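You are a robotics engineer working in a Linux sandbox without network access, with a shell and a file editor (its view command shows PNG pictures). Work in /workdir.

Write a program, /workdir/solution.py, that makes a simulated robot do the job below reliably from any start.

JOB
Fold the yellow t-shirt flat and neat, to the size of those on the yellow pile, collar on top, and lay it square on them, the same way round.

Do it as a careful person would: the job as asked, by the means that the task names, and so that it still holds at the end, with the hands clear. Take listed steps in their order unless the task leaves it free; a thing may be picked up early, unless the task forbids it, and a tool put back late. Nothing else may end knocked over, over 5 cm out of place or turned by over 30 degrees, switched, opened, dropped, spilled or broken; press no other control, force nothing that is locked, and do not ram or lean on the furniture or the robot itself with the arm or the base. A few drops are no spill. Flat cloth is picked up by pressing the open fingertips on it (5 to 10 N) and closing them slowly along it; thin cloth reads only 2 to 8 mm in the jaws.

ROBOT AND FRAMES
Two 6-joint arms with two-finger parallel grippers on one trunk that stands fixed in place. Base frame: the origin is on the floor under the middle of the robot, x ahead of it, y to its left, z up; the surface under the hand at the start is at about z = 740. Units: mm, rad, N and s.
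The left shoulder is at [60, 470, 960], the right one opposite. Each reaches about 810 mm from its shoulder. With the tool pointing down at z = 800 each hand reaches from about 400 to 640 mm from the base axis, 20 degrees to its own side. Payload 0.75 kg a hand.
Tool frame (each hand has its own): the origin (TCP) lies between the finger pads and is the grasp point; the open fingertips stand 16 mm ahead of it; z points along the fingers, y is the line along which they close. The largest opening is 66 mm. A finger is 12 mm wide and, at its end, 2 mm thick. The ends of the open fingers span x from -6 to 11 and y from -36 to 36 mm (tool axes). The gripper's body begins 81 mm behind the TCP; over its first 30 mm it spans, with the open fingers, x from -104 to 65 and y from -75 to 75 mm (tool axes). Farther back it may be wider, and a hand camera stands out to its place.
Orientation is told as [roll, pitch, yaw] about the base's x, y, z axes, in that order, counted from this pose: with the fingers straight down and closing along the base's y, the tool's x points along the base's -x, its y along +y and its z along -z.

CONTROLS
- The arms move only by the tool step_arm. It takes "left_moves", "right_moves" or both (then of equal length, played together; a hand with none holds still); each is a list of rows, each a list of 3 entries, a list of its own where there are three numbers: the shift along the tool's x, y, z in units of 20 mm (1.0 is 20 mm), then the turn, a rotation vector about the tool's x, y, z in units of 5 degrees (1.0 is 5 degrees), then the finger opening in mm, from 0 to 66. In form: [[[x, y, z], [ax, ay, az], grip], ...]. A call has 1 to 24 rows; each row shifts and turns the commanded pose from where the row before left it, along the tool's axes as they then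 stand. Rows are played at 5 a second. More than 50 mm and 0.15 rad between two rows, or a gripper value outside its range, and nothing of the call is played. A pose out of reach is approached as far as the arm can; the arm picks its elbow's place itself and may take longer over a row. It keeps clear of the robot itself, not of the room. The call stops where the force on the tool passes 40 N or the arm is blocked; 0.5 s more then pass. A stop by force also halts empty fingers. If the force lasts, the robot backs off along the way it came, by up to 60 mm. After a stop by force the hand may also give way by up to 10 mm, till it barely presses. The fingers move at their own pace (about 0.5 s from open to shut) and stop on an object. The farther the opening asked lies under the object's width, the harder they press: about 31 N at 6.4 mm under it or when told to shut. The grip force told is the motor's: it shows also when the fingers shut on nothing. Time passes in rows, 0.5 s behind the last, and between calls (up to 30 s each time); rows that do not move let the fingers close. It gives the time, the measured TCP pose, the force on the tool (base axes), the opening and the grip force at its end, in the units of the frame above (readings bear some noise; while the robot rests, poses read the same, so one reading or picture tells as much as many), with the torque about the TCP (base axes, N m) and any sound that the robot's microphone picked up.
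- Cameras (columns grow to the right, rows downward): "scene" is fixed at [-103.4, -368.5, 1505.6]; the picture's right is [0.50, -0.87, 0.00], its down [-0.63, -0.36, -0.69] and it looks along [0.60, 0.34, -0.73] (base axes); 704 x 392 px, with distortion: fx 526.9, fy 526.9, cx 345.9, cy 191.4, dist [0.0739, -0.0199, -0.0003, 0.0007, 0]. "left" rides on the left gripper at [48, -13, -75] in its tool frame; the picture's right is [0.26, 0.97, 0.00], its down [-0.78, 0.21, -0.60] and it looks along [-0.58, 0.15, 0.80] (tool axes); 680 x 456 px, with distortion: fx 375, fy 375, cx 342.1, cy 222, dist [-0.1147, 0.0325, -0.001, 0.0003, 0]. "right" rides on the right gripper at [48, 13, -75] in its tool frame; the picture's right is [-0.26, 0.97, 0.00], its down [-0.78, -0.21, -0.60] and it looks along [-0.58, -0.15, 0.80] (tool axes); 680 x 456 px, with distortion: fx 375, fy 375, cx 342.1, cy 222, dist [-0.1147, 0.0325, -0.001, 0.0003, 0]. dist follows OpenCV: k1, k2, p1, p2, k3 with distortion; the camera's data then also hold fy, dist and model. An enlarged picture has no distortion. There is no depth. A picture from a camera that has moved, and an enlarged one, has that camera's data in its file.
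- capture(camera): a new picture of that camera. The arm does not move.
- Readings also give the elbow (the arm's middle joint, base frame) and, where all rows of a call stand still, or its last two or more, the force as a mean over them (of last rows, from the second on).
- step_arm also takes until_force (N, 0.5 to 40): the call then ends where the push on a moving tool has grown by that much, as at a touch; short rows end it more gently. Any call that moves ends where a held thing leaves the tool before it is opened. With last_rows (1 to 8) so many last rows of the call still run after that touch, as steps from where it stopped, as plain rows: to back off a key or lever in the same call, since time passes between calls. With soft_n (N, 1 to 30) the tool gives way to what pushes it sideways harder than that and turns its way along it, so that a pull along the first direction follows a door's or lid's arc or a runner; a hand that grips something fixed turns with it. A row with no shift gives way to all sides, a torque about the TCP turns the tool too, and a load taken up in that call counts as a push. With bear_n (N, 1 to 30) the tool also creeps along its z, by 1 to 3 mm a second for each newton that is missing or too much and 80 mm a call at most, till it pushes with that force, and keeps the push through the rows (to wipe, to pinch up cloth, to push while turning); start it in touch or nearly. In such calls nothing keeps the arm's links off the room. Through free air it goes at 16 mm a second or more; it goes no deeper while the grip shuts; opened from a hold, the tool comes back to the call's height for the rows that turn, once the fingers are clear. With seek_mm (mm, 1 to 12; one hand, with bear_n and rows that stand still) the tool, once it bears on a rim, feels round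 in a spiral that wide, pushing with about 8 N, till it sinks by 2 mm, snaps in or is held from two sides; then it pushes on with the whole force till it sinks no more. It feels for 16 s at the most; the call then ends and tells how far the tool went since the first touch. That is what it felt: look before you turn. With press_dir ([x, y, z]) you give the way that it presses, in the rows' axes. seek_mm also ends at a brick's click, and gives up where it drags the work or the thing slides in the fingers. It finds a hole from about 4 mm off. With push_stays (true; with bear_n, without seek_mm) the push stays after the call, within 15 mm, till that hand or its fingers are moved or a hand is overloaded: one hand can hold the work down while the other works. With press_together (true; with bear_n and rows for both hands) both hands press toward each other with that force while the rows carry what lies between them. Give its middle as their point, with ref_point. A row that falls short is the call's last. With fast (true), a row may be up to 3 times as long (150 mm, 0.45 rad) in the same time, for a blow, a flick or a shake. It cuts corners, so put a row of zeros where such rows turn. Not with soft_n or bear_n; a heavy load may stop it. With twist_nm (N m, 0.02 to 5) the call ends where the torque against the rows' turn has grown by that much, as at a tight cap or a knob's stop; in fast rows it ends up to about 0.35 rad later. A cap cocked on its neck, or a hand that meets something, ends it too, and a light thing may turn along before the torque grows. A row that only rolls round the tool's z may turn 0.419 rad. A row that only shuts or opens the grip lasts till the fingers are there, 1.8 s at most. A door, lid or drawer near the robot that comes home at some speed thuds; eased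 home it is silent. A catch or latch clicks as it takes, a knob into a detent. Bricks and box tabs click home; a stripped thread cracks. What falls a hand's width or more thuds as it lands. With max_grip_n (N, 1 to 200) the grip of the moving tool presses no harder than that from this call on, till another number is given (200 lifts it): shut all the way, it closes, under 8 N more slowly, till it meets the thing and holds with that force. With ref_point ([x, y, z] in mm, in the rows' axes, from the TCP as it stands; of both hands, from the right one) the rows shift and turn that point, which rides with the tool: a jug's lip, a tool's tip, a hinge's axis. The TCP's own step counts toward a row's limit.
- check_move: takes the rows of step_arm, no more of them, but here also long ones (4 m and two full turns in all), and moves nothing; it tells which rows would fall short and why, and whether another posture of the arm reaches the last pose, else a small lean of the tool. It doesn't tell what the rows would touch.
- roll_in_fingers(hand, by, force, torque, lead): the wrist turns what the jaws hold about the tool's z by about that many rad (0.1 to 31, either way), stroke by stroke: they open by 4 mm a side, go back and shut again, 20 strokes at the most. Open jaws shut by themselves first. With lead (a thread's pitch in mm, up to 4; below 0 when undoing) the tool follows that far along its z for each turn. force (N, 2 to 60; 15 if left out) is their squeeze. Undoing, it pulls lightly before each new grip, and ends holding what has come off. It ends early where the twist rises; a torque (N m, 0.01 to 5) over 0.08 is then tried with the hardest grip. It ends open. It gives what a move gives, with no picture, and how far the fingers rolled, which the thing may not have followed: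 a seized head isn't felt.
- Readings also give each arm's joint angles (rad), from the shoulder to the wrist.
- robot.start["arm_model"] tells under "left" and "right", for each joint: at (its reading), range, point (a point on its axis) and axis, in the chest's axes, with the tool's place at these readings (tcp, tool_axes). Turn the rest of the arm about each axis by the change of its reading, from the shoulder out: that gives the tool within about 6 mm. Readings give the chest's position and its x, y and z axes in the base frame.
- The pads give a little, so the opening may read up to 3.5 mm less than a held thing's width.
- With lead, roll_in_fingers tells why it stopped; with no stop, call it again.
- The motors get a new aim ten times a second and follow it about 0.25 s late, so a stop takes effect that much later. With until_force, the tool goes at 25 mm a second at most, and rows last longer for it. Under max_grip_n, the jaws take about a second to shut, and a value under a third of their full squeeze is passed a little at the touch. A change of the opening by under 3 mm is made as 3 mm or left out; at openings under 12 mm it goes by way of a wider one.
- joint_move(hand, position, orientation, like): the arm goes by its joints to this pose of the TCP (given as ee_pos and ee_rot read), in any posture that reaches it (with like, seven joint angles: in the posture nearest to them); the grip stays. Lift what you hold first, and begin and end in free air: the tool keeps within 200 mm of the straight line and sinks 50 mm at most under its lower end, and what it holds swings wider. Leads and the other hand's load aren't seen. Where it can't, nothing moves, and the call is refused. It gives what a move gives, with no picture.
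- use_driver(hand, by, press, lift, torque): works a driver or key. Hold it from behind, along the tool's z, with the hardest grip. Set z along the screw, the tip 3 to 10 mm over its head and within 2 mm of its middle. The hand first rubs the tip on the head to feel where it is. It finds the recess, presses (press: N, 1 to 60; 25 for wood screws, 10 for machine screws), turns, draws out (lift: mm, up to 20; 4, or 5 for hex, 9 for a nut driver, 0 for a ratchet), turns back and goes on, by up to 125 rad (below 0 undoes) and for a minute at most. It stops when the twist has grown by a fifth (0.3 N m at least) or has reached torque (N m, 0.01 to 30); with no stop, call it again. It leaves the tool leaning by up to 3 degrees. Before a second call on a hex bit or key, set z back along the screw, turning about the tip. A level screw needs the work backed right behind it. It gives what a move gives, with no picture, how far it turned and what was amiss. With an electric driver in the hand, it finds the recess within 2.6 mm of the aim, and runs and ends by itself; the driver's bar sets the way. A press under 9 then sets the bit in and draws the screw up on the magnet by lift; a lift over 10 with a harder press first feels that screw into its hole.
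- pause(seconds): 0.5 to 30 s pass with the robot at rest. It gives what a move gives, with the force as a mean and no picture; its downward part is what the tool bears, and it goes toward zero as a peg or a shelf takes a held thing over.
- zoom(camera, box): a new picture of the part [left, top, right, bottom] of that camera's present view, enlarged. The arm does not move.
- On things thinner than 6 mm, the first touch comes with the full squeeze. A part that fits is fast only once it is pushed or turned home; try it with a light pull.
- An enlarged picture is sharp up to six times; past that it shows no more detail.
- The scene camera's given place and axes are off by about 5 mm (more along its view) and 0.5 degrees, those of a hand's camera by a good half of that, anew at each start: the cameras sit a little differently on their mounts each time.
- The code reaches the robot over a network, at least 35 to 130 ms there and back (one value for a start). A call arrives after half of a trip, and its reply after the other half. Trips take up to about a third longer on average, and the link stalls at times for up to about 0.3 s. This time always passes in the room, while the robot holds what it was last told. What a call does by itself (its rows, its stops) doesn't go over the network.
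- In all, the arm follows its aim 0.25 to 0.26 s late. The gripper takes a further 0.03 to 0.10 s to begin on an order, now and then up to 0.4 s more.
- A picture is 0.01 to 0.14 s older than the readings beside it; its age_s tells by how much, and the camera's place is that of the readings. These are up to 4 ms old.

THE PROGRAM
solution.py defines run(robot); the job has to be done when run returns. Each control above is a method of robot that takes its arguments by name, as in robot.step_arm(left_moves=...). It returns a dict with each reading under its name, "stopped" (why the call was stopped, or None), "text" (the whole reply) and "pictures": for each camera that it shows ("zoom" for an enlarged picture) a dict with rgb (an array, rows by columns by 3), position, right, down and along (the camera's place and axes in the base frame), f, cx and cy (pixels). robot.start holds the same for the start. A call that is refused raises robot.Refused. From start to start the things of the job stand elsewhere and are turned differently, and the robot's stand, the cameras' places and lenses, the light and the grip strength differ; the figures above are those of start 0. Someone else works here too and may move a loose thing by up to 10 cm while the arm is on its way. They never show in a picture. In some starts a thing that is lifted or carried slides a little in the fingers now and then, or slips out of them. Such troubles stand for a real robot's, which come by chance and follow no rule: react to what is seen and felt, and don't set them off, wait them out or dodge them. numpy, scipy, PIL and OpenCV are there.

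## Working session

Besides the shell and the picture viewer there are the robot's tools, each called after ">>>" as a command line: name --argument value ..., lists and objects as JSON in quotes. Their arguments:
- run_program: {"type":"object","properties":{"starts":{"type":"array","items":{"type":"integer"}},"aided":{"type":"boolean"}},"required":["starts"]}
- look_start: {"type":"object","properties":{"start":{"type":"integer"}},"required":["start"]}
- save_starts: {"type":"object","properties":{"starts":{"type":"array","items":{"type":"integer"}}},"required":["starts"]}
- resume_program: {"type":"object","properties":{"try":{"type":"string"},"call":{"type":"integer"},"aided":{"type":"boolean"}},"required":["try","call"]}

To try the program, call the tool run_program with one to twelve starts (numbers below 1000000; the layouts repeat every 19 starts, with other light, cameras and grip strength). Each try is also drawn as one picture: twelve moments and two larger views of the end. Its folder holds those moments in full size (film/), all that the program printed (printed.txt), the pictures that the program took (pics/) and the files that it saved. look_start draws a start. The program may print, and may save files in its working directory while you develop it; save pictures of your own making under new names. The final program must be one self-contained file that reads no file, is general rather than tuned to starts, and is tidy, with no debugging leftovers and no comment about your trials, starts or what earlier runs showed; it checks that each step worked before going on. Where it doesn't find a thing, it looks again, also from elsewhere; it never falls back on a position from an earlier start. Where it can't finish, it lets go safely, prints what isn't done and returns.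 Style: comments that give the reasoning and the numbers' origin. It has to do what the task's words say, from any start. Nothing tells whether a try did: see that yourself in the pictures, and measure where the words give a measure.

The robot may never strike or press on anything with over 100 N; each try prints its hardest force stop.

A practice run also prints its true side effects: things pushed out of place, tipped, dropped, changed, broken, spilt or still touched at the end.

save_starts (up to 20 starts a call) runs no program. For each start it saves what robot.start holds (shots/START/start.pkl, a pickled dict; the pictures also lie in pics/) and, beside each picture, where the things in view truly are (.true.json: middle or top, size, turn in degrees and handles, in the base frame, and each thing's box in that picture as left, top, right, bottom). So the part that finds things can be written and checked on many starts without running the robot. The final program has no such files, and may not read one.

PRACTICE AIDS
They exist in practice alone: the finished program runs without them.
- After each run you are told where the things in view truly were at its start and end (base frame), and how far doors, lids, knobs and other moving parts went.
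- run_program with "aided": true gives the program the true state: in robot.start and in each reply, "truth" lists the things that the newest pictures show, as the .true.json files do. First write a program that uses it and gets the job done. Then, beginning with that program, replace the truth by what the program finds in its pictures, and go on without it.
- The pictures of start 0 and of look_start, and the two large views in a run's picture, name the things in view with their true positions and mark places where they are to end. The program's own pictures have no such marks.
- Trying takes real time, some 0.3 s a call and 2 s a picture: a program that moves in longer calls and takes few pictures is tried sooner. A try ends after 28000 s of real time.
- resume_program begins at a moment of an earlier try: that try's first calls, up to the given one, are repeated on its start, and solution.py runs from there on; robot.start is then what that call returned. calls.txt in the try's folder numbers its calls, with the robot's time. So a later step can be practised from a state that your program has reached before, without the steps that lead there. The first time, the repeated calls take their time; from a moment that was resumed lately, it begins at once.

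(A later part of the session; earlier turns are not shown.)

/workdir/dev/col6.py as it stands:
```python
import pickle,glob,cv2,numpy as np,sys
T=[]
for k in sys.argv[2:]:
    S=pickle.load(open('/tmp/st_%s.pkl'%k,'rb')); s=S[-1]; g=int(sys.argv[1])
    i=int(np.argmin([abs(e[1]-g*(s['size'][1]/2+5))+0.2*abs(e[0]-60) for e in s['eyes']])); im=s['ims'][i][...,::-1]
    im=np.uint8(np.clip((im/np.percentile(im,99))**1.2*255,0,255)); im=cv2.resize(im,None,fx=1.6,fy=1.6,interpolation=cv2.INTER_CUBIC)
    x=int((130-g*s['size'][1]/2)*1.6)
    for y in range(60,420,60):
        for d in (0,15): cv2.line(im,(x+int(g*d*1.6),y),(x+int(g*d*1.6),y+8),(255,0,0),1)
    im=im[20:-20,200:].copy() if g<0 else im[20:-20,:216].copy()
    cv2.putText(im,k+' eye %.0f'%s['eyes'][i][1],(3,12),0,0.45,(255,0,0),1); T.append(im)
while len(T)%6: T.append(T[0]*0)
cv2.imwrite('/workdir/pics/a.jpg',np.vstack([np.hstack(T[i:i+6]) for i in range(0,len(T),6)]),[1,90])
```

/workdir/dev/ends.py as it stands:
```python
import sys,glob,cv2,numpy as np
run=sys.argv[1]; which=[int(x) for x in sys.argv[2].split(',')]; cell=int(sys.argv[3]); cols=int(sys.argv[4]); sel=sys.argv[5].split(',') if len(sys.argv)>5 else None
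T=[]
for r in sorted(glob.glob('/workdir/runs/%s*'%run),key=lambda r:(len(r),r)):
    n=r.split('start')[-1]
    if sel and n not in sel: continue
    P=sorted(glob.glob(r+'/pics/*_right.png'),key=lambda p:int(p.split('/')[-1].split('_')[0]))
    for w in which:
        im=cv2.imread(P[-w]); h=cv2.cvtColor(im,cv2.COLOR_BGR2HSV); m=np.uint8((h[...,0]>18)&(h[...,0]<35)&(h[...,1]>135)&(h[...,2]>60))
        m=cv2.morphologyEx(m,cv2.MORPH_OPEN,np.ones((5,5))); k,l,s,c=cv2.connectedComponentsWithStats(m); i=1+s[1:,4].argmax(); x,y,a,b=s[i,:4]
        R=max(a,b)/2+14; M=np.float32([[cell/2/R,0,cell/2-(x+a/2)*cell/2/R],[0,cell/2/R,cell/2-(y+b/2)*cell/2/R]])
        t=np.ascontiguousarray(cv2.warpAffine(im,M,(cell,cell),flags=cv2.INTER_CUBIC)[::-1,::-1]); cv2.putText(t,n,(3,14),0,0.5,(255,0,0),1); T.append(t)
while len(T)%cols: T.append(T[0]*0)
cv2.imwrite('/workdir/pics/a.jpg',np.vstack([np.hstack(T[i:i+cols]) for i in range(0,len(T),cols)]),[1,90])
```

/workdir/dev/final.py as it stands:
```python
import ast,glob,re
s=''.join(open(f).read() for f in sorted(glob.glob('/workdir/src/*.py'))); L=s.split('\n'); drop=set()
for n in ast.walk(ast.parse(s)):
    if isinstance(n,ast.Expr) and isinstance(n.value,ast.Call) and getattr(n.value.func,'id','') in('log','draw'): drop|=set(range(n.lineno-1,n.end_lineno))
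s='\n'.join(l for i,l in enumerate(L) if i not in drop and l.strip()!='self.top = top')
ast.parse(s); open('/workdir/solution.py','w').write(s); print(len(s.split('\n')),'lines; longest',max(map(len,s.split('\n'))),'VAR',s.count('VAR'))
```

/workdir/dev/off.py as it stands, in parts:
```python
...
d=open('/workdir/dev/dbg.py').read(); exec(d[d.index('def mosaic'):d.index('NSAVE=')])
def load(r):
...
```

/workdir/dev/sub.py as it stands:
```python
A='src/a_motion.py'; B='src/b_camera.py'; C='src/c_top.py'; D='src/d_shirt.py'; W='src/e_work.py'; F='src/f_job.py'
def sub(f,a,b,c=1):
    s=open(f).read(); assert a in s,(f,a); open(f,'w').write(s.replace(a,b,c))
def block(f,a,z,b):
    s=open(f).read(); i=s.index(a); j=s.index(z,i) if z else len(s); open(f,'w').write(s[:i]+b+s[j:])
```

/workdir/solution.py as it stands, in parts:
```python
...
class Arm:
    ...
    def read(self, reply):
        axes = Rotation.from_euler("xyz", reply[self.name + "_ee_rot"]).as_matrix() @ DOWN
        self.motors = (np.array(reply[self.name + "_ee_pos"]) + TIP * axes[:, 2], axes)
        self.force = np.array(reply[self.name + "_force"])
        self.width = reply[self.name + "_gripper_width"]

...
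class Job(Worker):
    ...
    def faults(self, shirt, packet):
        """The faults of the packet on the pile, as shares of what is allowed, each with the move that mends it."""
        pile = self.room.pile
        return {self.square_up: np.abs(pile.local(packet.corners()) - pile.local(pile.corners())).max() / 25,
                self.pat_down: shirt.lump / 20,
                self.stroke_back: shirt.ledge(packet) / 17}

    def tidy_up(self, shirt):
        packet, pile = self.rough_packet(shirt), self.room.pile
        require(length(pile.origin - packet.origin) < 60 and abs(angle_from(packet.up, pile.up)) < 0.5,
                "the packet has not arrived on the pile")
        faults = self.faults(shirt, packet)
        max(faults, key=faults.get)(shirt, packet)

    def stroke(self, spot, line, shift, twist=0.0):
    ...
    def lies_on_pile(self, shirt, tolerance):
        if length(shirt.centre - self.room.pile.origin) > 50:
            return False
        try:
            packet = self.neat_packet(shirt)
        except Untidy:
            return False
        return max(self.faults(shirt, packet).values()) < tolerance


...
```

>>> run_program --starts '[2024,2025,2026,2027,2028,2029,2030,2031,2032,2033,2034,2035]'

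```text
start 2024: the program ran to its end; ended at 1142 s after 870 calls; force stops 1, the hardest at 40 N; side effects: none; picture: runs/060_start2024/film.png
truly, at the start (base frame, mm): yellow t-shirt middle [323.0, -136.0, 762.0], its own corners (two of the hem, then the upper outer ends) [[267.0, -139.0, 743.0], [329.0, -132.0, 742.0], [330.0, -206.0, 741.0], [325.0, -13.0, 742.0]], the middle of its top edge [378.0, -121.0, 742.0], 22% lying open; folded yellow t-shirt middle [334.0, -489.0, 771.0], turned -85.0 degrees
truly, at the end (base frame, mm): yellow t-shirt middle [329.0, -491.0, 794.0], its own corners (two of the hem, then the upper outer ends) [[428.0, -443.0, 796.0], [421.0, -512.0, 790.0], [376.0, -454.0, 796.0], [355.0, -526.0, 790.0]], the middle of its top edge [428.0, -479.0, 794.0], 26% lying open; carton leaflet middle [689.0, 550.0, 1001.0], turned -90.0 degrees; folded yellow t-shirt middle [336.0, -495.0, 750.0], turned -88.0 degrees
truly, parts that move: fourth bench drawer slides from 0 (shut) to 360 (open) mm: 0 at the start, 0 to 0 on the way, 0 at the end
Looking again: stopped in row 2 (right hand): the force on the tool passed its limit at 40 N (the readings are from after the stop); the commanded pose is now the measured one.
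Looking again: the right hand missed the cloth.

start 2025: the program ran to its end; ended at 756 s after 608 calls; force stops 0; side effects: none; picture: runs/060_start2025/film.png
truly, at the start (base frame, mm): yellow t-shirt middle [335.0, -106.0, 762.0], its own corners (two of the hem, then the upper outer ends) [[298.0, -147.0, 743.0], [336.0, -99.0, 742.0], [390.0, -149.0, 741.0], [248.0, -18.0, 741.0]], the middle of its top edge [362.0, -55.0, 742.0], 21% lying open; folded yellow t-shirt middle [341.0, -536.0, 771.0], turned -81.0 degrees; folded yellow t-shirt middle [343.0, -539.0, 750.0], turned -84.0 degrees
truly, at the end (base frame, mm): yellow t-shirt middle [338.0, -542.0, 794.0], its own corners (two of the hem, then the upper outer ends) [[449.0, -511.0, 797.0], [441.0, -548.0, 791.0], [368.0, -486.0, 796.0], [342.0, -582.0, 790.0]], the middle of its top edge [434.0, -526.0, 796.0], 26% lying open; folded yellow t-shirt middle [342.0, -536.0, 771.0], turned -81.0 degrees
truly, parts that move: fourth bench drawer slides from 0 (shut) to 360 (open) mm: 0 at the start, 0 to 0 on the way, 0 at the end
Looking again: the pinch has not taken all layers.

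start 2026: the program ran to its end; ended at 362 s after 299 calls; force stops 0; side effects: none; picture: runs/060_start2026/film.png
truly, at the start (base frame, mm): yellow t-shirt middle [363.0, -113.0, 762.0], its own corners (two of the hem, then the upper outer ends) [[310.0, -129.0, 743.0], [368.0, -108.0, 742.0], [387.0, -179.0, 741.0], [336.0, 7.0, 742.0]], the middle of its top edge [414.0, -85.0, 742.0], 22% lying open; folded yellow t-shirt middle [346.0, -441.0, 771.0], turned -59.0 degrees; folded yellow t-shirt middle [348.0, -452.0, 750.0], turned -62.0 degrees
truly, at the end (base frame, mm): yellow t-shirt middle [342.0, -443.0, 794.0], its own corners (two of the hem, then the upper outer ends) [[406.0, -355.0, 799.0], [435.0, -431.0, 788.0], [368.0, -391.0, 797.0], [332.0, -450.0, 792.0]], the middle of its top edge [430.0, -387.0, 788.0], 28% lying open; folded yellow t-shirt middle [346.0, -441.0, 771.0], turned -59.0 degrees; carton leaflet middle [689.0, 550.0, 1001.0], turned -90.0 degrees; folded yellow t-shirt middle [348.0, -452.0, 750.0], turned -62.0 degrees
truly, parts that move: fourth bench drawer slides from 0 (shut) to 360 (open) mm: 0 at the start, 0 to 0 on the way, 0 at the end

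start 2027: the program ran to its end; ended at 929 s after 655 calls; force stops 0; side effects: none; picture: runs/060_start2027/film.png
truly, at the start (base frame, mm): yellow t-shirt middle [472.0, -122.0, 762.0], its own corners (two of the hem, then the upper outer ends) [[429.0, -156.0, 743.0], [475.0, -115.0, 742.0], [519.0, -174.0, 741.0], [402.0, -21.0, 742.0]], the middle of its top edge [508.0, -77.0, 742.0], 22% lying open; folded yellow t-shirt middle [529.0, -413.0, 771.0], turned -101.0 degrees; folded yellow t-shirt middle [526.0, -425.0, 750.0], turned -103.0 degrees
truly, at the end (base frame, mm): yellow t-shirt middle [515.0, -405.0, 794.0], its own corners (two of the hem, then the upper outer ends) [[613.0, -376.0, 790.0], [606.0, -452.0, 798.0], [543.0, -401.0, 786.0], [490.0, -389.0, 787.0]], the middle of its top edge [618.0, -430.0, 786.0], 28% lying open; folded yellow t-shirt middle [532.0, -418.0, 771.0], turned -101.0 degrees; folded yellow t-shirt middle [526.0, -425.0, 750.0], turned -103.0 degrees
truly, parts that move: fourth bench drawer slides from 0 (shut) to 360 (open) mm: 0 at the start, 0 to 0 on the way, 0 at the end
Going back: the first side's fold is not straight and flat.

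start 2028: the program ran to its end; ended at 317 s after 249 calls; force stops 0; side effects: none; picture: runs/060_start2028/film.png
truly, at the start (base frame, mm): yellow t-shirt middle [439.0, -24.0, 762.0], its own corners (two of the hem, then the upper outer ends) [[384.0, -33.0, 743.0], [444.0, -20.0, 742.0], [453.0, -93.0, 741.0], [429.0, 98.0, 742.0]], the middle of its top edge [493.0, -3.0, 742.0], 22% lying open; folded yellow t-shirt middle [413.0, -460.0, 771.0], turned -84.0 degrees; folded yellow t-shirt middle [415.0, -465.0, 750.0], turned -86.0 degrees
truly, at the end (base frame, mm): yellow t-shirt middle [402.0, -461.0, 794.0], its own corners (two of the hem, then the upper outer ends) [[494.0, -410.0, 791.0], [499.0, -482.0, 788.0], [433.0, -414.0, 796.0], [410.0, -468.0, 786.0]], the middle of its top edge [511.0, -449.0, 784.0], 27% lying open; folded yellow t-shirt middle [412.0, -461.0, 771.0], turned -84.0 degrees; folded yellow t-shirt middle [415.0, -465.0, 750.0], turned -86.0 degrees
truly, parts that move: fourth bench drawer slides from 0 (shut) to 360 (open) mm: 0 at the start, 0 to 0 on the way, 0 at the end

start 2029: the program ran to its end; ended at 367 s after 293 calls; force stops 0; side effects: none; picture: runs/060_start2029/film.png
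truly, at the start (base frame, mm): yellow t-shirt middle [464.0, -120.0, 762.0], its own corners (two of the hem, then the upper outer ends) [[413.0, -142.0, 743.0], [469.0, -115.0, 742.0], [495.0, -183.0, 741.0], [425.0, -4.0, 742.0]], the middle of its top edge [511.0, -87.0, 742.0], 22% lying open; folded yellow t-shirt middle [484.0, -454.0, 771.0], turned -99.0 degrees; folded yellow t-shirt middle [481.0, -468.0, 750.0], turned -102.0 degrees
truly, at the end (base frame, mm): yellow t-shirt middle [474.0, -452.0, 795.0], its own corners (two of the hem, then the upper outer ends) [[574.0, -421.0, 786.0], [560.0, -503.0, 788.0], [518.0, -402.0, 805.0], [487.0, -431.0, 793.0]], the middle of its top edge [575.0, -477.0, 788.0], 26% lying open; folded yellow t-shirt middle [485.0, -456.0, 771.0], turned -99.0 degrees; folded yellow t-shirt middle [481.0, -468.0, 750.0], turned -102.0 degrees
truly, parts that move: fourth bench drawer slides from 0 (shut) to 360 (open) mm: 0 at the start, 0 to 0 on the way, 0 at the end

start 2030: the program ran to its end; ended at 335 s after 267 calls; force stops 0; side effects: none; picture: runs/060_start2030/film.png
truly, at the start (base frame, mm): yellow t-shirt middle [316.0, -34.0, 762.0], its own corners (two of the hem, then the upper outer ends) [[268.0, -61.0, 743.0], [320.0, -28.0, 742.0], [353.0, -94.0, 741.0], [265.0, 78.0, 742.0]], the middle of its top edge [360.0, 4.0, 742.0], 22% lying open; folded yellow t-shirt middle [408.0, -484.0, 771.0], turned -86.0 degrees; folded yellow t-shirt middle [410.0, -490.0, 750.0], turned -88.0 degrees
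truly, at the end (base frame, mm): yellow t-shirt middle [399.0, -485.0, 793.0], its own corners (two of the hem, then the upper outer ends) [[495.0, -449.0, 792.0], [494.0, -487.0, 789.0], [434.0, -456.0, 799.0], [415.0, -505.0, 798.0]], the middle of its top edge [504.0, -472.0, 788.0], 27% lying open; folded yellow t-shirt middle [407.0, -484.0, 771.0], turned -86.0 degrees; folded yellow t-shirt middle [410.0, -490.0, 750.0], turned -88.0 degrees
truly, parts that move: fourth bench drawer slides from 0 (shut) to 360 (open) mm: 0 at the start, 0 to 0 on the way, 0 at the end

start 2031: the program ran to its end; ended at 389 s after 298 calls; force stops 0; side effects: none; picture: runs/060_start2031/film.png
truly, at the start (base frame, mm): yellow t-shirt middle [407.0, -105.0, 762.0], its own corners (two of the hem, then the upper outer ends) [[354.0, -121.0, 743.0], [412.0, -100.0, 742.0], [430.0, -172.0, 741.0], [382.0, 15.0, 742.0]], the middle of its top edge [458.0, -78.0, 742.0], 22% lying open; folded yellow t-shirt middle [495.0, -438.0, 771.0], turned -99.0 degrees; folded yellow t-shirt middle [492.0, -451.0, 750.0], turned -102.0 degrees
truly, at the end (base frame, mm): yellow t-shirt middle [485.0, -435.0, 794.0], its own corners (two of the hem, then the upper outer ends) [[577.0, -408.0, 791.0], [561.0, -477.0, 787.0], [538.0, -404.0, 798.0], [475.0, -443.0, 786.0]], the middle of its top edge [593.0, -450.0, 784.0], 28% lying open; folded yellow t-shirt middle [495.0, -439.0, 771.0], turned -99.0 degrees; folded yellow t-shirt middle [492.0, -451.0, 750.0], turned -102.0 degrees
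truly, parts that move: fourth bench drawer slides from 0 (shut) to 360 (open) mm: 0 at the start, 0 to 0 on the way, 0 at the end

start 2032: the program ran to its end; ended at 816 s after 589 calls; force stops 0; side effects: none; picture: runs/060_start2032/film.png
truly, at the start (base frame, mm): yellow t-shirt middle [465.0, -30.0, 762.0], its own corners (two of the hem, then the upper outer ends) [[410.0, -31.0, 743.0], [472.0, -27.0, 742.0], [471.0, -100.0, 741.0], [472.0, 93.0, 742.0]], the middle of its top edge [522.0, -17.0, 742.0], 22% lying open; folded yellow t-shirt middle [503.0, -366.0, 771.0], turned -78.0 degrees; folded yellow t-shirt middle [505.0, -368.0, 750.0], turned -80.0 degrees
truly, at the end (base frame, mm): yellow t-shirt middle [492.0, -372.0, 793.0], its own corners (two of the hem, then the upper outer ends) [[587.0, -311.0, 793.0], [585.0, -395.0, 790.0], [522.0, -333.0, 792.0], [496.0, -408.0, 790.0]], the middle of its top edge [592.0, -343.0, 789.0], 27% lying open; folded yellow t-shirt middle [503.0, -366.0, 771.0], turned -78.0 degrees; folded yellow t-shirt middle [505.0, -368.0, 750.0], turned -80.0 degrees

start 2033: the program ran to its end; ended at 434 s after 361 calls; force stops 0; side effects: none; picture: runs/060_start2033/film.png
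truly, at the start (base frame, mm): yellow t-shirt middle [341.0, -113.0, 762.0], its own corners (two of the hem, then the upper outer ends) [[285.0, -116.0, 743.0], [347.0, -109.0, 742.0], [348.0, -183.0, 741.0], [342.0, 10.0, 742.0]], the middle of its top edge [396.0, -97.0, 742.0], 22% lying open; folded yellow t-shirt middle [367.0, -454.0, 771.0], turned -87.0 degrees; folded yellow t-shirt middle [368.0, -461.0, 750.0], turned -90.0 degrees
truly, at the end (base frame, mm): yellow t-shirt middle [357.0, -429.0, 792.0], its own corners (two of the hem, then the upper outer ends) [[462.0, -369.0, 791.0], [466.0, -428.0, 793.0], [380.0, -379.0, 794.0], [333.0, -475.0, 793.0]], the middle of its top edge [455.0, -418.0, 788.0], 25% lying open; folded yellow t-shirt middle [365.0, -456.0, 771.0], turned -85.0 degrees; carton leaflet middle [689.0, 550.0, 1001.0], turned -90.0 degrees; folded yellow t-shirt middle [367.0, -466.0, 750.0], turned -88.0 degrees
truly, parts that move: fourth bench drawer slides from 0 (shut) to 360 (open) mm: 0 at the start, 0 to 0 on the way, 0 at the end

start 2034: the program ran to its end; ended at 434 s after 350 calls; force stops 0; side effects: none; picture: runs/060_start2034/film.png
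truly, at the start (base frame, mm): yellow t-shirt middle [435.0, -70.0, 762.0], its own corners (two of the hem, then the upper outer ends) [[385.0, -95.0, 743.0], [439.0, -64.0, 742.0], [469.0, -131.0, 741.0], [389.0, 44.0, 741.0]], the middle of its top edge [480.0, -34.0, 742.0], 22% lying open; folded yellow t-shirt middle [511.0, -392.0, 771.0], turned -117.0 degrees; folded yellow t-shirt middle [504.0, -394.0, 750.0], turned -120.0 degrees
truly, at the end (base frame, mm): yellow t-shirt middle [498.0, -385.0, 794.0], its own corners (two of the hem, then the upper outer ends) [[610.0, -375.0, 792.0], [549.0, -471.0, 788.0], [543.0, -381.0, 795.0], [485.0, -370.0, 791.0]], the middle of its top edge [601.0, -429.0, 783.0], 29% lying open; folded yellow t-shirt middle [512.0, -396.0, 771.0], turned -117.0 degrees; folded yellow t-shirt middle [504.0, -395.0, 750.0], turned -120.0 degrees
truly, parts that move: fourth bench drawer slides from 0 (shut) to 360 (open) mm: 0 at the start, 0 to 0 on the way, 0 at the end

start 2035: the program ran to its end; ended at 339 s after 267 calls; force stops 0; side effects: none; picture: runs/060_start2035/film.png
truly, at the start (base frame, mm): yellow t-shirt middle [464.0, -106.0, 762.0], its own corners (two of the hem, then the upper outer ends) [[418.0, -136.0, 743.0], [467.0, -100.0, 742.0], [505.0, -163.0, 741.0], [404.0, 2.0, 742.0]], the middle of its top edge [505.0, -65.0, 742.0], 22% lying open; folded yellow t-shirt middle [388.0, -379.0, 771.0], turned -83.0 degrees; folded yellow t-shirt middle [390.0, -384.0, 750.0], turned -86.0 degrees
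truly, at the end (base frame, mm): yellow t-shirt middle [377.0, -375.0, 794.0], its own corners (two of the hem, then the upper outer ends) [[472.0, -325.0, 790.0], [473.0, -372.0, 787.0], [413.0, -327.0, 800.0], [389.0, -403.0, 790.0]], the middle of its top edge [478.0, -359.0, 796.0], 26% lying open; folded yellow t-shirt middle [388.0, -379.0, 771.0], turned -84.0 degrees; folded yellow t-shirt middle [390.0, -384.0, 750.0], turned -86.0 degrees
truly, parts that move: fourth bench drawer slides from 0 (shut) to 360 (open) mm: 0 at the start, 0 to 0 on the way, 0 at the end
```

```bash
cd /workdir && cp solution.py old/solution_060.py && cp -r src old/src_060 && python3 dev/meas.py all 060_start; python3 dev/ends.py 060 4 390 4
```

```text
2024 262 pile [225. 189.] size [222. 216.] off [  8. -16.] turn -5 miss 40 bulge 9 lump 11 H [25. 36.] print [ -4. -13.] the packet is not of the right size
2024 284 pile [225. 189.] size [219. 215.] off [  5. -10.] turn -7 miss 35 bulge 8 lump 9 H [25. 35.] print [-4. -6.] the packet is not of the right size
2024 307 pile [225. 189.] size [216. 216.] off [3. 6.] turn -5 miss 29 bulge 14 lump 13 H [24. 37.] print [ -6. -14.] the packet is not of the right size
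2024 332 pile [225. 189.] size [224. 219.] off [ 2. -2.] turn -1 miss 19 bulge 14 lump 12 H [24. 35.] print [-15. -14.] the packet is not of the right size
2024 354 pile [225. 189.] size [219. 224.] off [-0.  1.] turn -2 miss 22 bulge 15 lump 12 H [23. 35.] print [-13. -15.] the packet is not of the right size
2024 376 pile [225. 189.] size [220. 224.] off [ 1. -0.] turn 0 miss 18 bulge 14 lump 12 H [22. 33.] print [-14. -15.] the packet is not of the right size
2024 400 pile [225. 189.] size [224. 222.] off [-1.  0.] turn 1 miss 19 bulge 14 lump 12 H [22. 34.] print [-18. -13.] the packet is not of the right size
2024 844 pile [225. 189.] size [215. 197.] off [ 1. -8.] turn -1 miss 14 bulge 3 lump 14 H [26. 40.] print [ 2. -5.] 
2024 865 pile [225. 189.] size [215. 200.] off [ 1. -6.] turn -1 miss 14 bulge 4 lump 6 H [25. 31.] print [-2. -3.] 
2024 888 pile [225. 189.] size [218. 198.] off [ 2. -1.] turn 0 miss 6 bulge 4 lump 6 H [24. 30.] print [-2. -4.] 
2025 293 pile [226. 190.] size [215. 211.] off [-1. -8.] turn -1 miss 20 bulge 4 lump 11 H [25. 35.] print [ -6. -18.] 
2025 317 pile [226. 190.] size [213. 210.] off [1. 3.] turn -2 miss 15 bulge 3 lump 11 H [25. 35.] print [ -3. -14.] 
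2025 341 pile [226. 190.] size [214. 211.] off [1. 6.] turn -1 miss 19 bulge 3 lump 11 H [27. 37.] print [ -1. -11.] 
2025 364 pile [226. 190.] size [215. 211.] off [-1.  1.] turn 1 miss 13 bulge 2 lump 12 H [23. 34.] print [ -5. -20.] 
2025 388 pile [226. 190.] size [214. 210.] off [-1.  7.] turn 3 miss 23 bulge 3 lump 14 H [23. 36.] print [ -3. -14.] 
2025 412 pile [226. 190.] size [212. 223.] off [-2.  1.] turn 1 miss 20 bulge 5 lump 14 H [22. 35.] print [ -2. -18.] the packet is not of the right size
2025 437 pile [226. 190.] size [212. 216.] off [-2. 10.] turn 2 miss 27 bulge 6 lump 13 H [23. 35.] print [  0. -14.] the packet is not of the right size
2025 626 pile [226. 190.] size [220. 190.] off [ 5. -7.] turn 0 miss 8 bulge 2 lump 7 H [26. 33.] print [-12.  -4.] 
2026 269 pile [225. 189.] size [225. 201.] off [ 1. -8.] turn -3 miss 20 bulge 6 lump 9 H [26. 37.] print [-3. -9.] 
2026 291 pile [225. 189.] size [224. 201.] off [ 1. -0.] turn -1 miss 8 bulge 6 lump 12 H [25. 36.] print [-4. -7.] 
2026 315 pile [225. 189.] size [224. 201.] off [1. 0.] turn -0 miss 7 bulge 4 lump 10 H [23. 34.] print [-5. -3.] 
2027 653 pile [225. 189.] size [223. 210.] off [ 1. -7.] turn 2 miss 22 bulge 6 lump 14 H [27. 41.] print [ -4. -12.] 
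2027 677 pile [225. 189.] size [224. 203.] off [-5.  1.] turn 2 miss 12 bulge 4 lump 8 H [24. 33.] print [-7. -6.] 
2028 264 pile [226. 190.] size [221. 199.] off [ 0. -4.] turn 0 miss 9 bulge 2 lump 7 H [26. 34.] print [ -1. -16.] 
2029 263 pile [225. 189.] size [219. 200.] off [ -0. -11.] turn 4 miss 22 bulge 4 lump 17 H [28. 45.] print [  1. -23.] 
2029 286 pile [225. 189.] size [217. 197.] off [-3. -9.] turn 4 miss 21 bulge 4 lump 9 H [28. 37.] print [  2. -20.] 
2029 309 pile [225. 189.] size [217. 197.] off [-3. -2.] turn 4 miss 15 bulge 7 lump 7 H [27. 35.] print [  2. -16.] 
2030 259 pile [227. 189.] size [218. 194.] off [ 1. -5.] turn -0 miss 8 bulge 3 lump 12 H [24. 37.] print [ -2. -11.] 
2030 282 pile [227. 189.] size [217. 196.] off [-1. -4.] turn -0 miss 8 bulge 4 lump 7 H [23. 31.] print [-2. -4.] 
2031 293 pile [227. 190.] size [229. 203.] off [ 3. -5.] turn -1 miss 13 bulge 4 lump 13 H [27. 39.] print [ -3. -11.] 
2031 317 pile [227. 190.] size [228. 202.] off [ 2. -4.] turn 1 miss 11 bulge 3 lump 8 H [25. 32.] print [-3. -9.] 
2032 212 pile [227. 189.] size [168. 400.] off [ 59. 294.] turn 20 miss 416 bulge -1 lump 26 H [-18.   9.] print [nan nan] the packet does not lie face up
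2032 530 pile [227. 189.] size [221. 199.] off [-2. -9.] turn -5 miss 24 bulge 4 lump 14 H [27. 41.] print [-2. -5.] 
2032 556 pile [227. 189.] size [222. 196.] off [-1.  7.] turn 2 miss 13 bulge 5 lump 14 H [27. 40.] print [-3. -3.] 
2032 581 pile [227. 189.] size [220. 198.] off [-5.  8.] turn 2 miss 16 bulge 3 lump 7 H [25. 32.] print [-3.  5.] 
2032 607 pile [227. 189.] size [217. 199.] off [-3. -5.] turn -1 miss 12 bulge 5 lump 8 H [24. 32.] print [-1.  2.] 
2033 258 pile [226. 189.] size [217. 202.] off [ 1. -2.] turn -2 miss 11 bulge 5 lump 9 H [26. 34.] print [-15. -11.] 
2033 281 pile [226. 189.] size [218. 199.] off [ 2. 13.] turn 0 miss 18 bulge 3 lump 11 H [25. 35.] print [-14.  -8.] 
2033 305 pile [226. 189.] size [215. 208.] off [ 1. 21.] turn 2 miss 33 bulge 10 lump 10 H [25. 34.] print [-10.   5.] 
2033 330 pile [226. 189.] size [216. 207.] off [-0. 11.] turn 2 miss 25 bulge 8 lump 11 H [25. 34.] print [-11.   2.] 
2033 355 pile [226. 189.] size [213. 206.] off [ 0. 12.] turn 1 miss 22 bulge 7 lump 13 H [25. 36.] print [-7. -7.] 
2033 378 pile [226. 189.] size [212. 197.] off [-0. 15.] turn 2 miss 22 bulge 5 lump 11 H [25. 34.] print [-6.  3.] 
2034 301 pile [225. 188.] size [229. 197.] off [ 2. -3.] turn -3 miss 13 bulge 3 lump 16 H [30. 46.] print [  2. -15.] 
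2034 324 pile [225. 188.] size [227. 199.] off [-2. -3.] turn 0 miss 9 bulge 5 lump 17 H [29. 45.] print [ 4. -9.] 
2034 347 pile [225. 188.] size [225. 204.] off [-0. -6.] turn 1 miss 15 bulge 2 lump 10 H [27. 36.] print [  0. -15.] 
2034 368 pile [225. 188.] size [224. 207.] off [-2. -3.] turn 1 miss 14 bulge 3 lump 7 H [25. 32.] print [  2. -11.] 
2035 261 pile [226. 188.] size [217. 196.] off [-3. -1.] turn 1 miss 9 bulge 3 lump 9 H [25. 35.] print [ -4. -16.] 
2035 284 pile [226. 188.] size [217. 197.] off [-2.  3.] turn 2 miss 10 bulge 3 lump 10 H [25. 35.] print [ -3. -13.] /workdir/dev/meas.py:22: RuntimeWarning: Mean of empty slice.
  print(r.split('start')[-1],n,'pile',pile.size.round(),'size',b.size.round(),'off',pile.local(b.origin).round(),'turn %.0f'%np.degrees(angle_from(pile.up,b.up)),'miss %.0f'%miss,'bulge %.0f'%(max(out[0][6]) if out else -1),'lump %.0f'%C.lump,'H',(np.percentile(C.heights,[50,96])-room.pile_height-5).round(),'print',(b.local(C.red.mean(0))-(b.size[0]/2-144,0)).round(),why)
numpy/_core/_methods.py:136: RuntimeWarning: invalid value encountered in divide
  ret = um.true_divide(
```

View /workdir/pics/a.jpg

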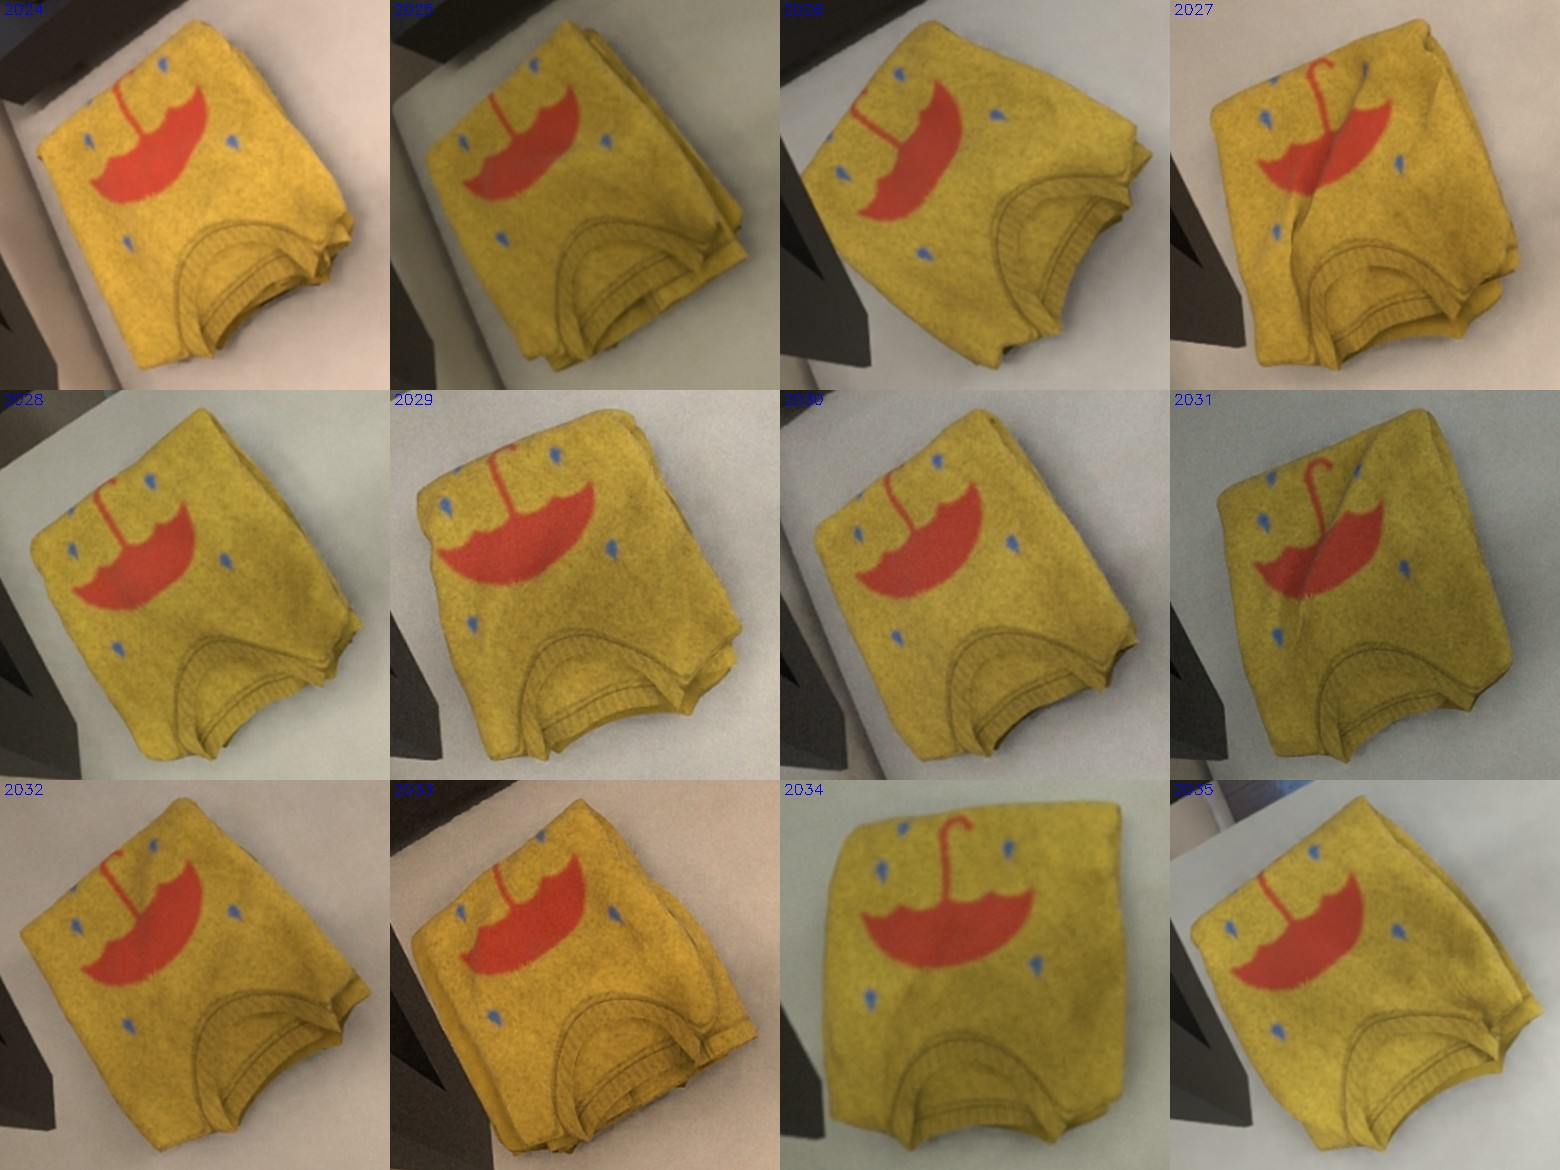

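```bash
cd /workdir && time (ls -d runs/060_* | OMP_NUM_THREADS=1 xargs -P 2 -n 1 python3 dev/col2.py 2>&1 | tail -3); python3 - <<'EOF'
import pickle,cv2,numpy as np
for k in range(2024,2036):
    S=pickle.load(open('/tmp/st_%d.pkl'%k,'rb'))
    print(k,*['[w%.0f o%+3.0f t%+2.0f L%2.0f u%2.0f]'%(s['size'][1],s['off'][1],s['turn'],s['ledge'],s['lump']) if s['kind']=='on' else '%s %.0f'%(s['kind'],s['size'][1]) for s in S[1:]])
T=[]
S=pickle.load(open('/tmp/st_2033.pkl','rb'))
for s in S[2:]:
    i=int(np.argmin([abs(e[1]-60) for e in s['eyes']])); im=s['ims'][i][...,::-1]; im=np.uint8(np.clip((im/np.percentile(im,99))**1.2*255,0,255)); im=cv2.resize(im,None,fx=1.3,fy=1.3); cv2.putText(im,str(s['n']),(3,12),0,0.45,(255,0,0),1); T.append(im)
while len(T)%4: T.append(T[0]*0)
cv2.imwrite('pics/b.jpg',np.vstack([np.hstack(T[i:i+4]) for i in range(0,len(T),4)]),[1,90])
EOF
python3 dev/col6.py 1 $(seq 2024 2035)
```

```text
2024 strip 170 table 181 table 185 [w197 o -8 t-1 L 6 u14] [w200 o -6 t-1 L 6 u 6] [w198 o -1 t+0 L 0 u 6]
2025 strip 166 table 180 [w190 o -7 t+0 L 6 u 7]
2026 strip 176 table 190 table 191 [w201 o -8 t-3 L 7 u 9] [w201 o -0 t-1 L 0 u12] [w201 o +0 t-0 L 0 u10]
2027 strip 182 table 189 table 196 [w210 o -7 t+2 L12 u14] [w203 o +1 t+2 L 0 u 8]
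2028 strip 177 table 191 table 202 [w199 o -4 t+0 L 0 u 7]
2029 strip 175 table 181 table 188 [w200 o-11 t+4 L10 u17] [w197 o -9 t+4 L 7 u 9] [w197 o -2 t+4 L 0 u 7]
2030 strip 180 table 184 table 198 [w194 o -5 t-0 L 0 u12] [w196 o -4 t-0 L 0 u 7]
2031 strip 176 table 189 table 192 [w203 o -5 t-1 L 0 u13] [w202 o -4 t+1 L 0 u 8]
2032 strip 176 table 184 table 185 [w199 o -9 t-5 L 7 u14] [w196 o +7 t+2 L 0 u14] [w198 o +8 t+2 L 0 u 7] [w199 o -5 t-1 L 0 u 8]
2033 strip 173 table 192 table 190 [w202 o -2 t-2 L25 u 9] [w199 o+13 t+0 L20 u11] [w208 o+21 t+2 L 0 u10] [w207 o+11 t+2 L11 u11] [w206 o+12 t+1 L22 u13] [w197 o+15 t+2 L 6 u11]
2034 strip 184 table 189 table 190 [w197 o -3 t-3 L 6 u16] [w199 o -3 t+0 L 0 u17] [w204 o -6 t+1 L 0 u10] [w207 o -3 t+1 L 0 u 7]
2035 strip 173 table 181 table 184 [w196 o -1 t+1 L 9 u 9] [w197 o +3 t+2 L 6 u10]
real	0m57.269s
user	1m35.083s
sys	0m14.307s
```

View /workdir/pics/b.jpg

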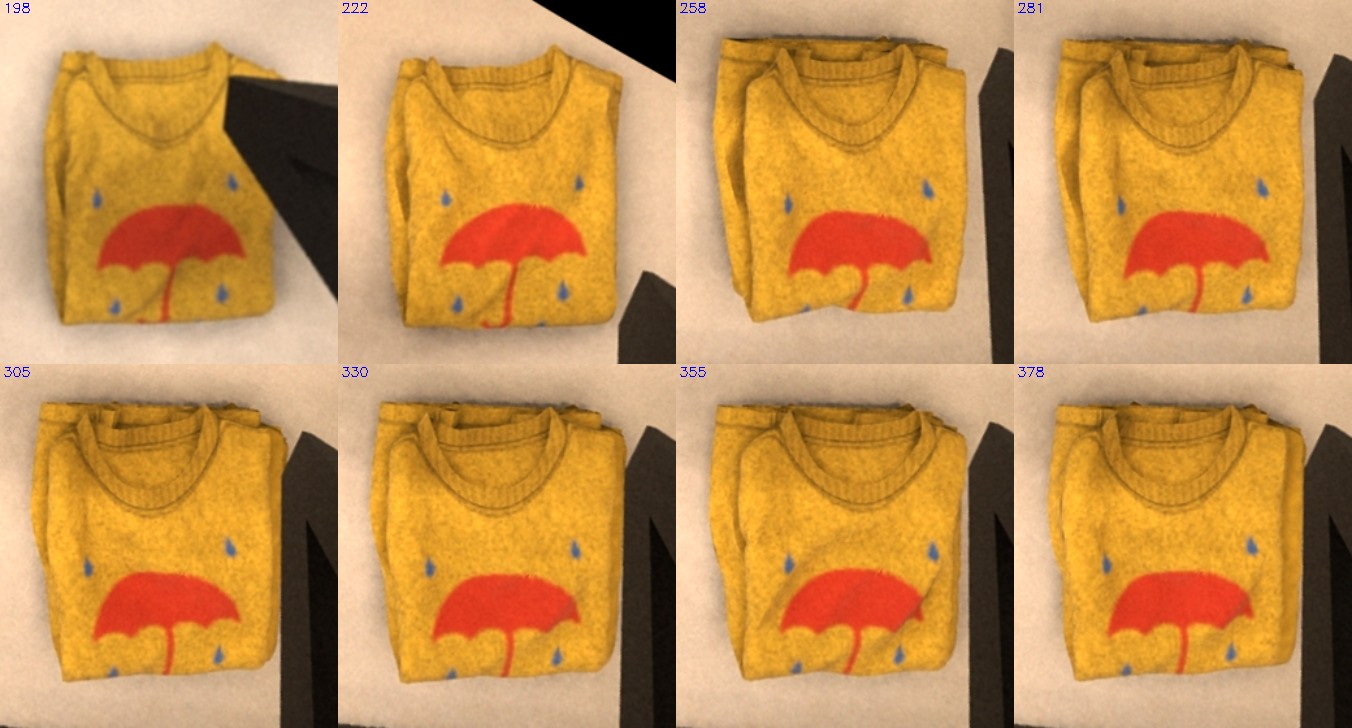

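View /workdir/pics/a.jpg

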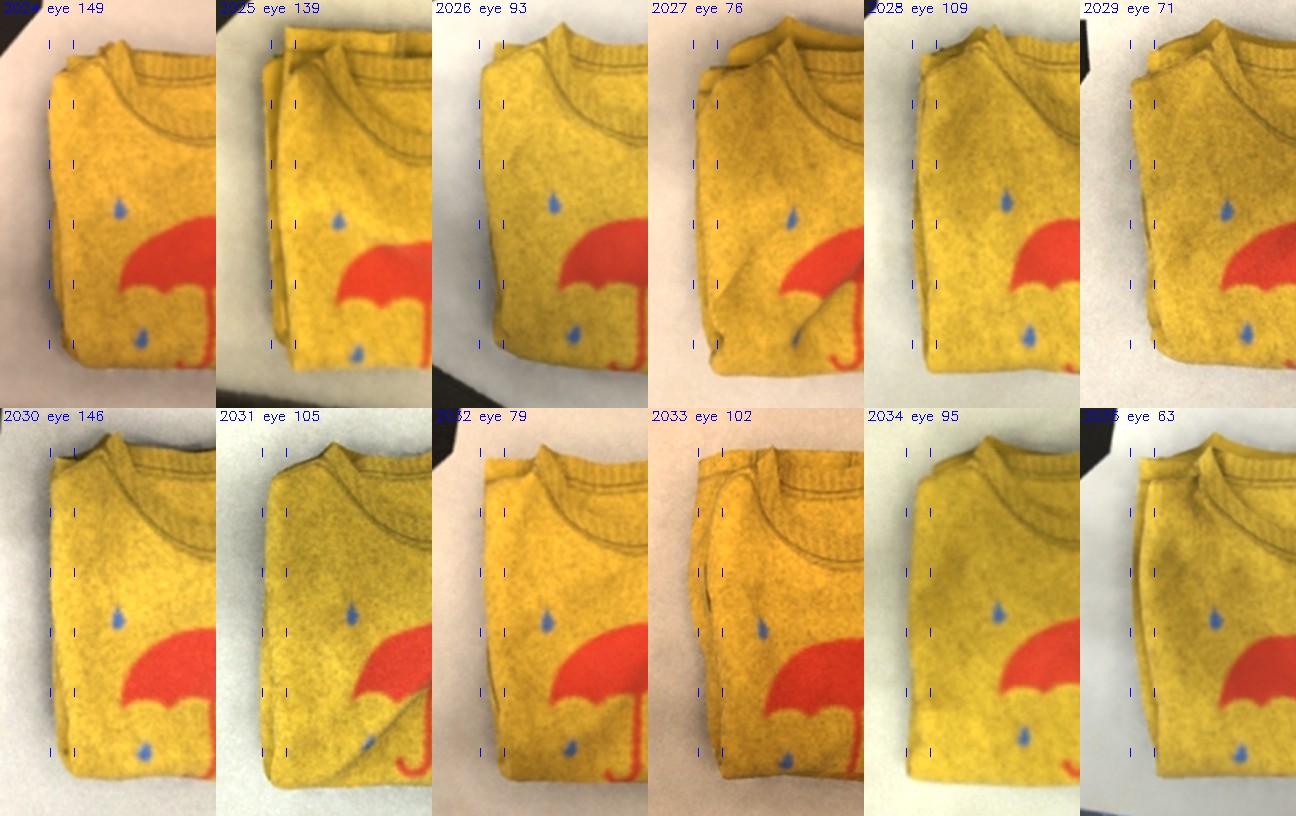

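```bash
cd /workdir && for r in runs/060_* runs/058* runs/057* runs/054*; do echo $r $(stat -c %y $r/solution.py | cut -c12-19) $(ls -tr $r/pics/*.png | head -1 | xargs stat -c %y | cut -c12-19) $(stat -c %y $r/film.png | cut -c12-19) $(tail -1 $r/calls.txt | cut -c1-40); done; sed -n 395,412p runs/060_start2024/calls.txt | cut -c1-150; grep -n -i "stop" runs/060_start2024/calls.txt | cut -c1-200 | head; python3 dev/col6.py -1 $(seq 2024 2035)
```

```text
runs/060_start2024 06:02:50 00:00:00 00:00:00 870 1142.3 s step_arm
runs/060_start2025 06:03:19 00:00:00 00:00:00 608 755.5 s step_arm
runs/060_start2026 06:02:50 00:00:00 00:00:00 299 362.3 s step_arm
runs/060_start2027 06:03:17 00:00:00 00:00:00 655 929.4 s step_arm
runs/060_start2028 06:03:16 00:00:00 00:00:00 249 316.9 s step_arm
runs/060_start2029 06:03:18 00:00:00 00:00:00 293 366.6 s step_arm
runs/060_start2030 06:02:50 00:00:00 00:00:00 267 335.1 s step_arm
runs/060_start2031 06:02:50 00:00:00 00:00:00 298 388.5 s step_arm
runs/060_start2032 06:02:50 00:00:00 00:00:00 589 816.1 s step_arm
runs/060_start2033 06:03:19 00:00:00 00:00:00 361 433.5 s step_arm
runs/060_start2034 06:02:49 00:00:00 00:00:00 350 434.0 s step_arm
runs/060_start2035 06:03:19 00:00:00 00:00:00 267 339.2 s step_arm
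runs/058_start2002 04:32:01 00:00:00 00:00:00 430 536.6 s step_arm
runs/057_start2002 04:22:42 00:00:00 00:00:00 196 287.2 s capture
runs/054_start1026 00:37:33 00:00:00 00:00:00 195 302.6 s capture
395 465.6 s capture
396 465.7 s capture
397 467.1 s step_arm
398 467.1 s capture
399 467.2 s capture
400 467.4 s capture
401 472.7 s step_arm
402 473.7 s step_arm
403 473.8 s capture
404 475.1 s step_arm
405 475.9 s step_arm
406 477.9 s step_arm
407 480.7 s step_arm
408 480.7 s capture
409 480.8 s capture
410 482.2 s step_arm
411 482.2 s capture
412 482.3 s capture
```

View /workdir/pics/a.jpg

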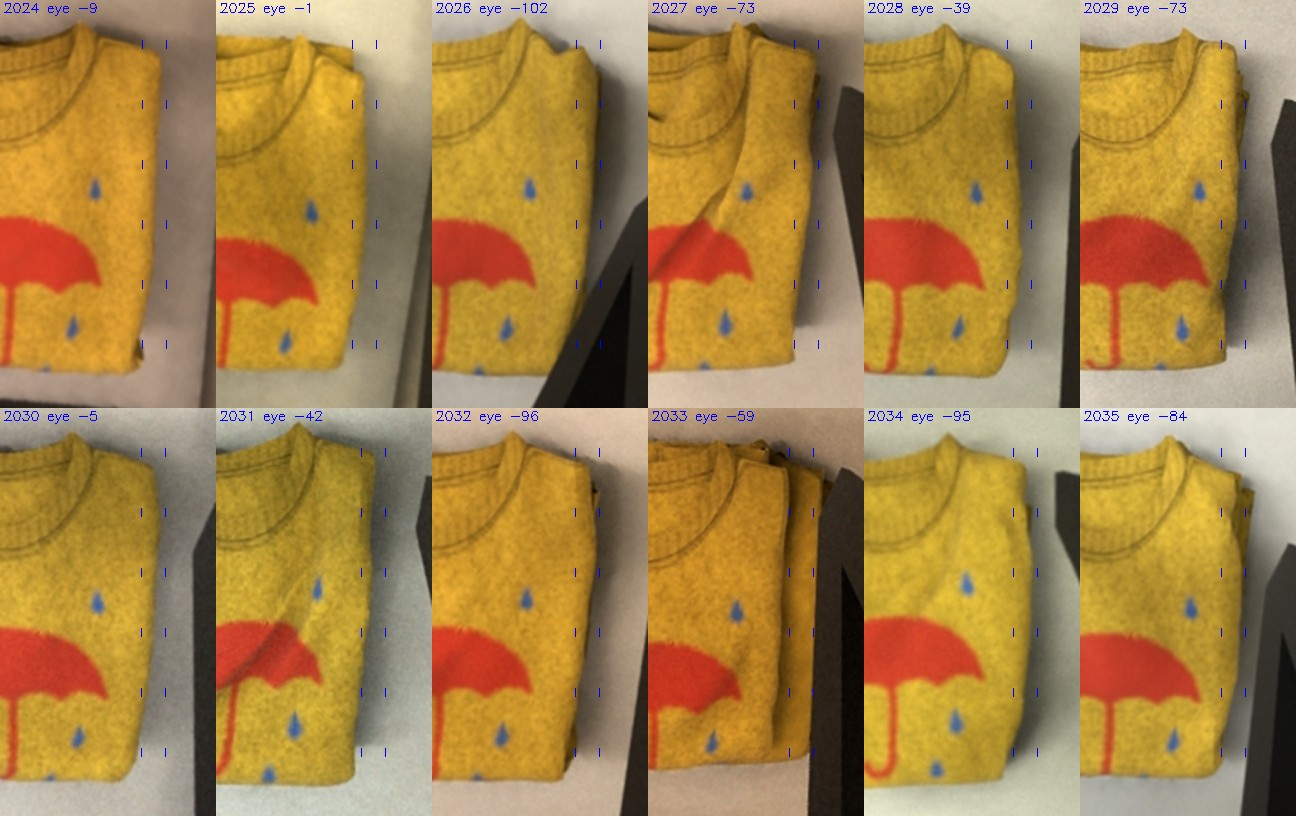

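```bash
cd /workdir && python3 - <<'EOF'
exec(open('dev/sub.py').read())
sub(F,"        return max(self.faults(shirt, packet).values()) < tolerance","""        faults = self.faults(shirt, packet)
        # A packet that overhangs the pile reads up to 7 mm too near, so its corners never get more than 18 mm.
        return max(faults.values()) < tolerance and faults[self.square_up] < 18 / 25""")
EOF
python3 dev/final.py; python3 dev/unused.py; diff old/solution_060.py solution.py; python3 -c "import solution; print(solution.run)"; grep -n -i "open(\|pickle\|truth\|log(\"\|draw(\|trial\|start [0-9]\|debug" solution.py; head -40 solution.py; tail -14 solution.py
```

```text
1681 lines; longest 120 VAR 0
undefined set()
1666c1666,1668
<         return max(self.faults(shirt, packet).values()) < tolerance
---
>         faults = self.faults(shirt, packet)
>         # A packet that overhangs the pile reads up to 7 mm too near, so its corners never get more than 18 mm.
>         return max(faults.values()) < tolerance and faults[self.square_up] < 18 / 25
<function run at 0x7ff5789fe200>
969:    def withdraw(self):
1209:                self.withdraw()
1680:    job.withdraw()
"""Fold the yellow t-shirt and lay it square on the yellow pile.

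The arms are first calibrated on the shirt's weave. Then the program looks at
the table from above and takes the step that fits what it sees, over and over:

  1. spread the shirt by hanging it up and laying it down,
  2. fold both sides to the back, which leaves a strip as wide as the pile,
  3. fold the strip in half, which brings the collar on top,
  4. slide the packet beside the pile, tow it up and square it there.

Each step checks the result of the one before; if that is not neat, the program
goes back as far as it must. Lengths are in mm and angles in rad.
"""

import itertools
import re
from contextlib import suppress
from dataclasses import dataclass
from functools import cached_property

import cv2
import numpy as np
from scipy import ndimage
from scipy.interpolate import BPoly
from scipy.optimize import least_squares
from scipy.spatial import cKDTree
from scipy.spatial.transform import Rotation

HANDS = ("left", "right")
TABLE_Z = 740.0   # the work surface, from the task
TIP = 16.0        # the fingertips stand this far ahead of the TCP
OPEN = 66.0
AHEAD, LEFT, UP = np.eye(3)
DOWN = np.diag([-1.0, 1.0, -1.0])   # tool axes at roll = pitch = yaw = 0


class GiveUp(Exception):
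    """The job cannot be finished; the message says what is not done."""


        # A packet that overhangs the pile reads up to 7 mm too near, so its corners never get more than 18 mm.
        return max(faults.values()) < tolerance and faults[self.square_up] < 18 / 25


def run(robot):
    job = Job(robot)
    try:
        job.prepare()
        job.work()
    except GiveUp as reason:
        print(f"Not done: {reason}.")
    except Interrupted as reason:
        print(f"Not done: the shirt is not known to lie folded on the pile, as {reason}.")
    job.withdraw()
```

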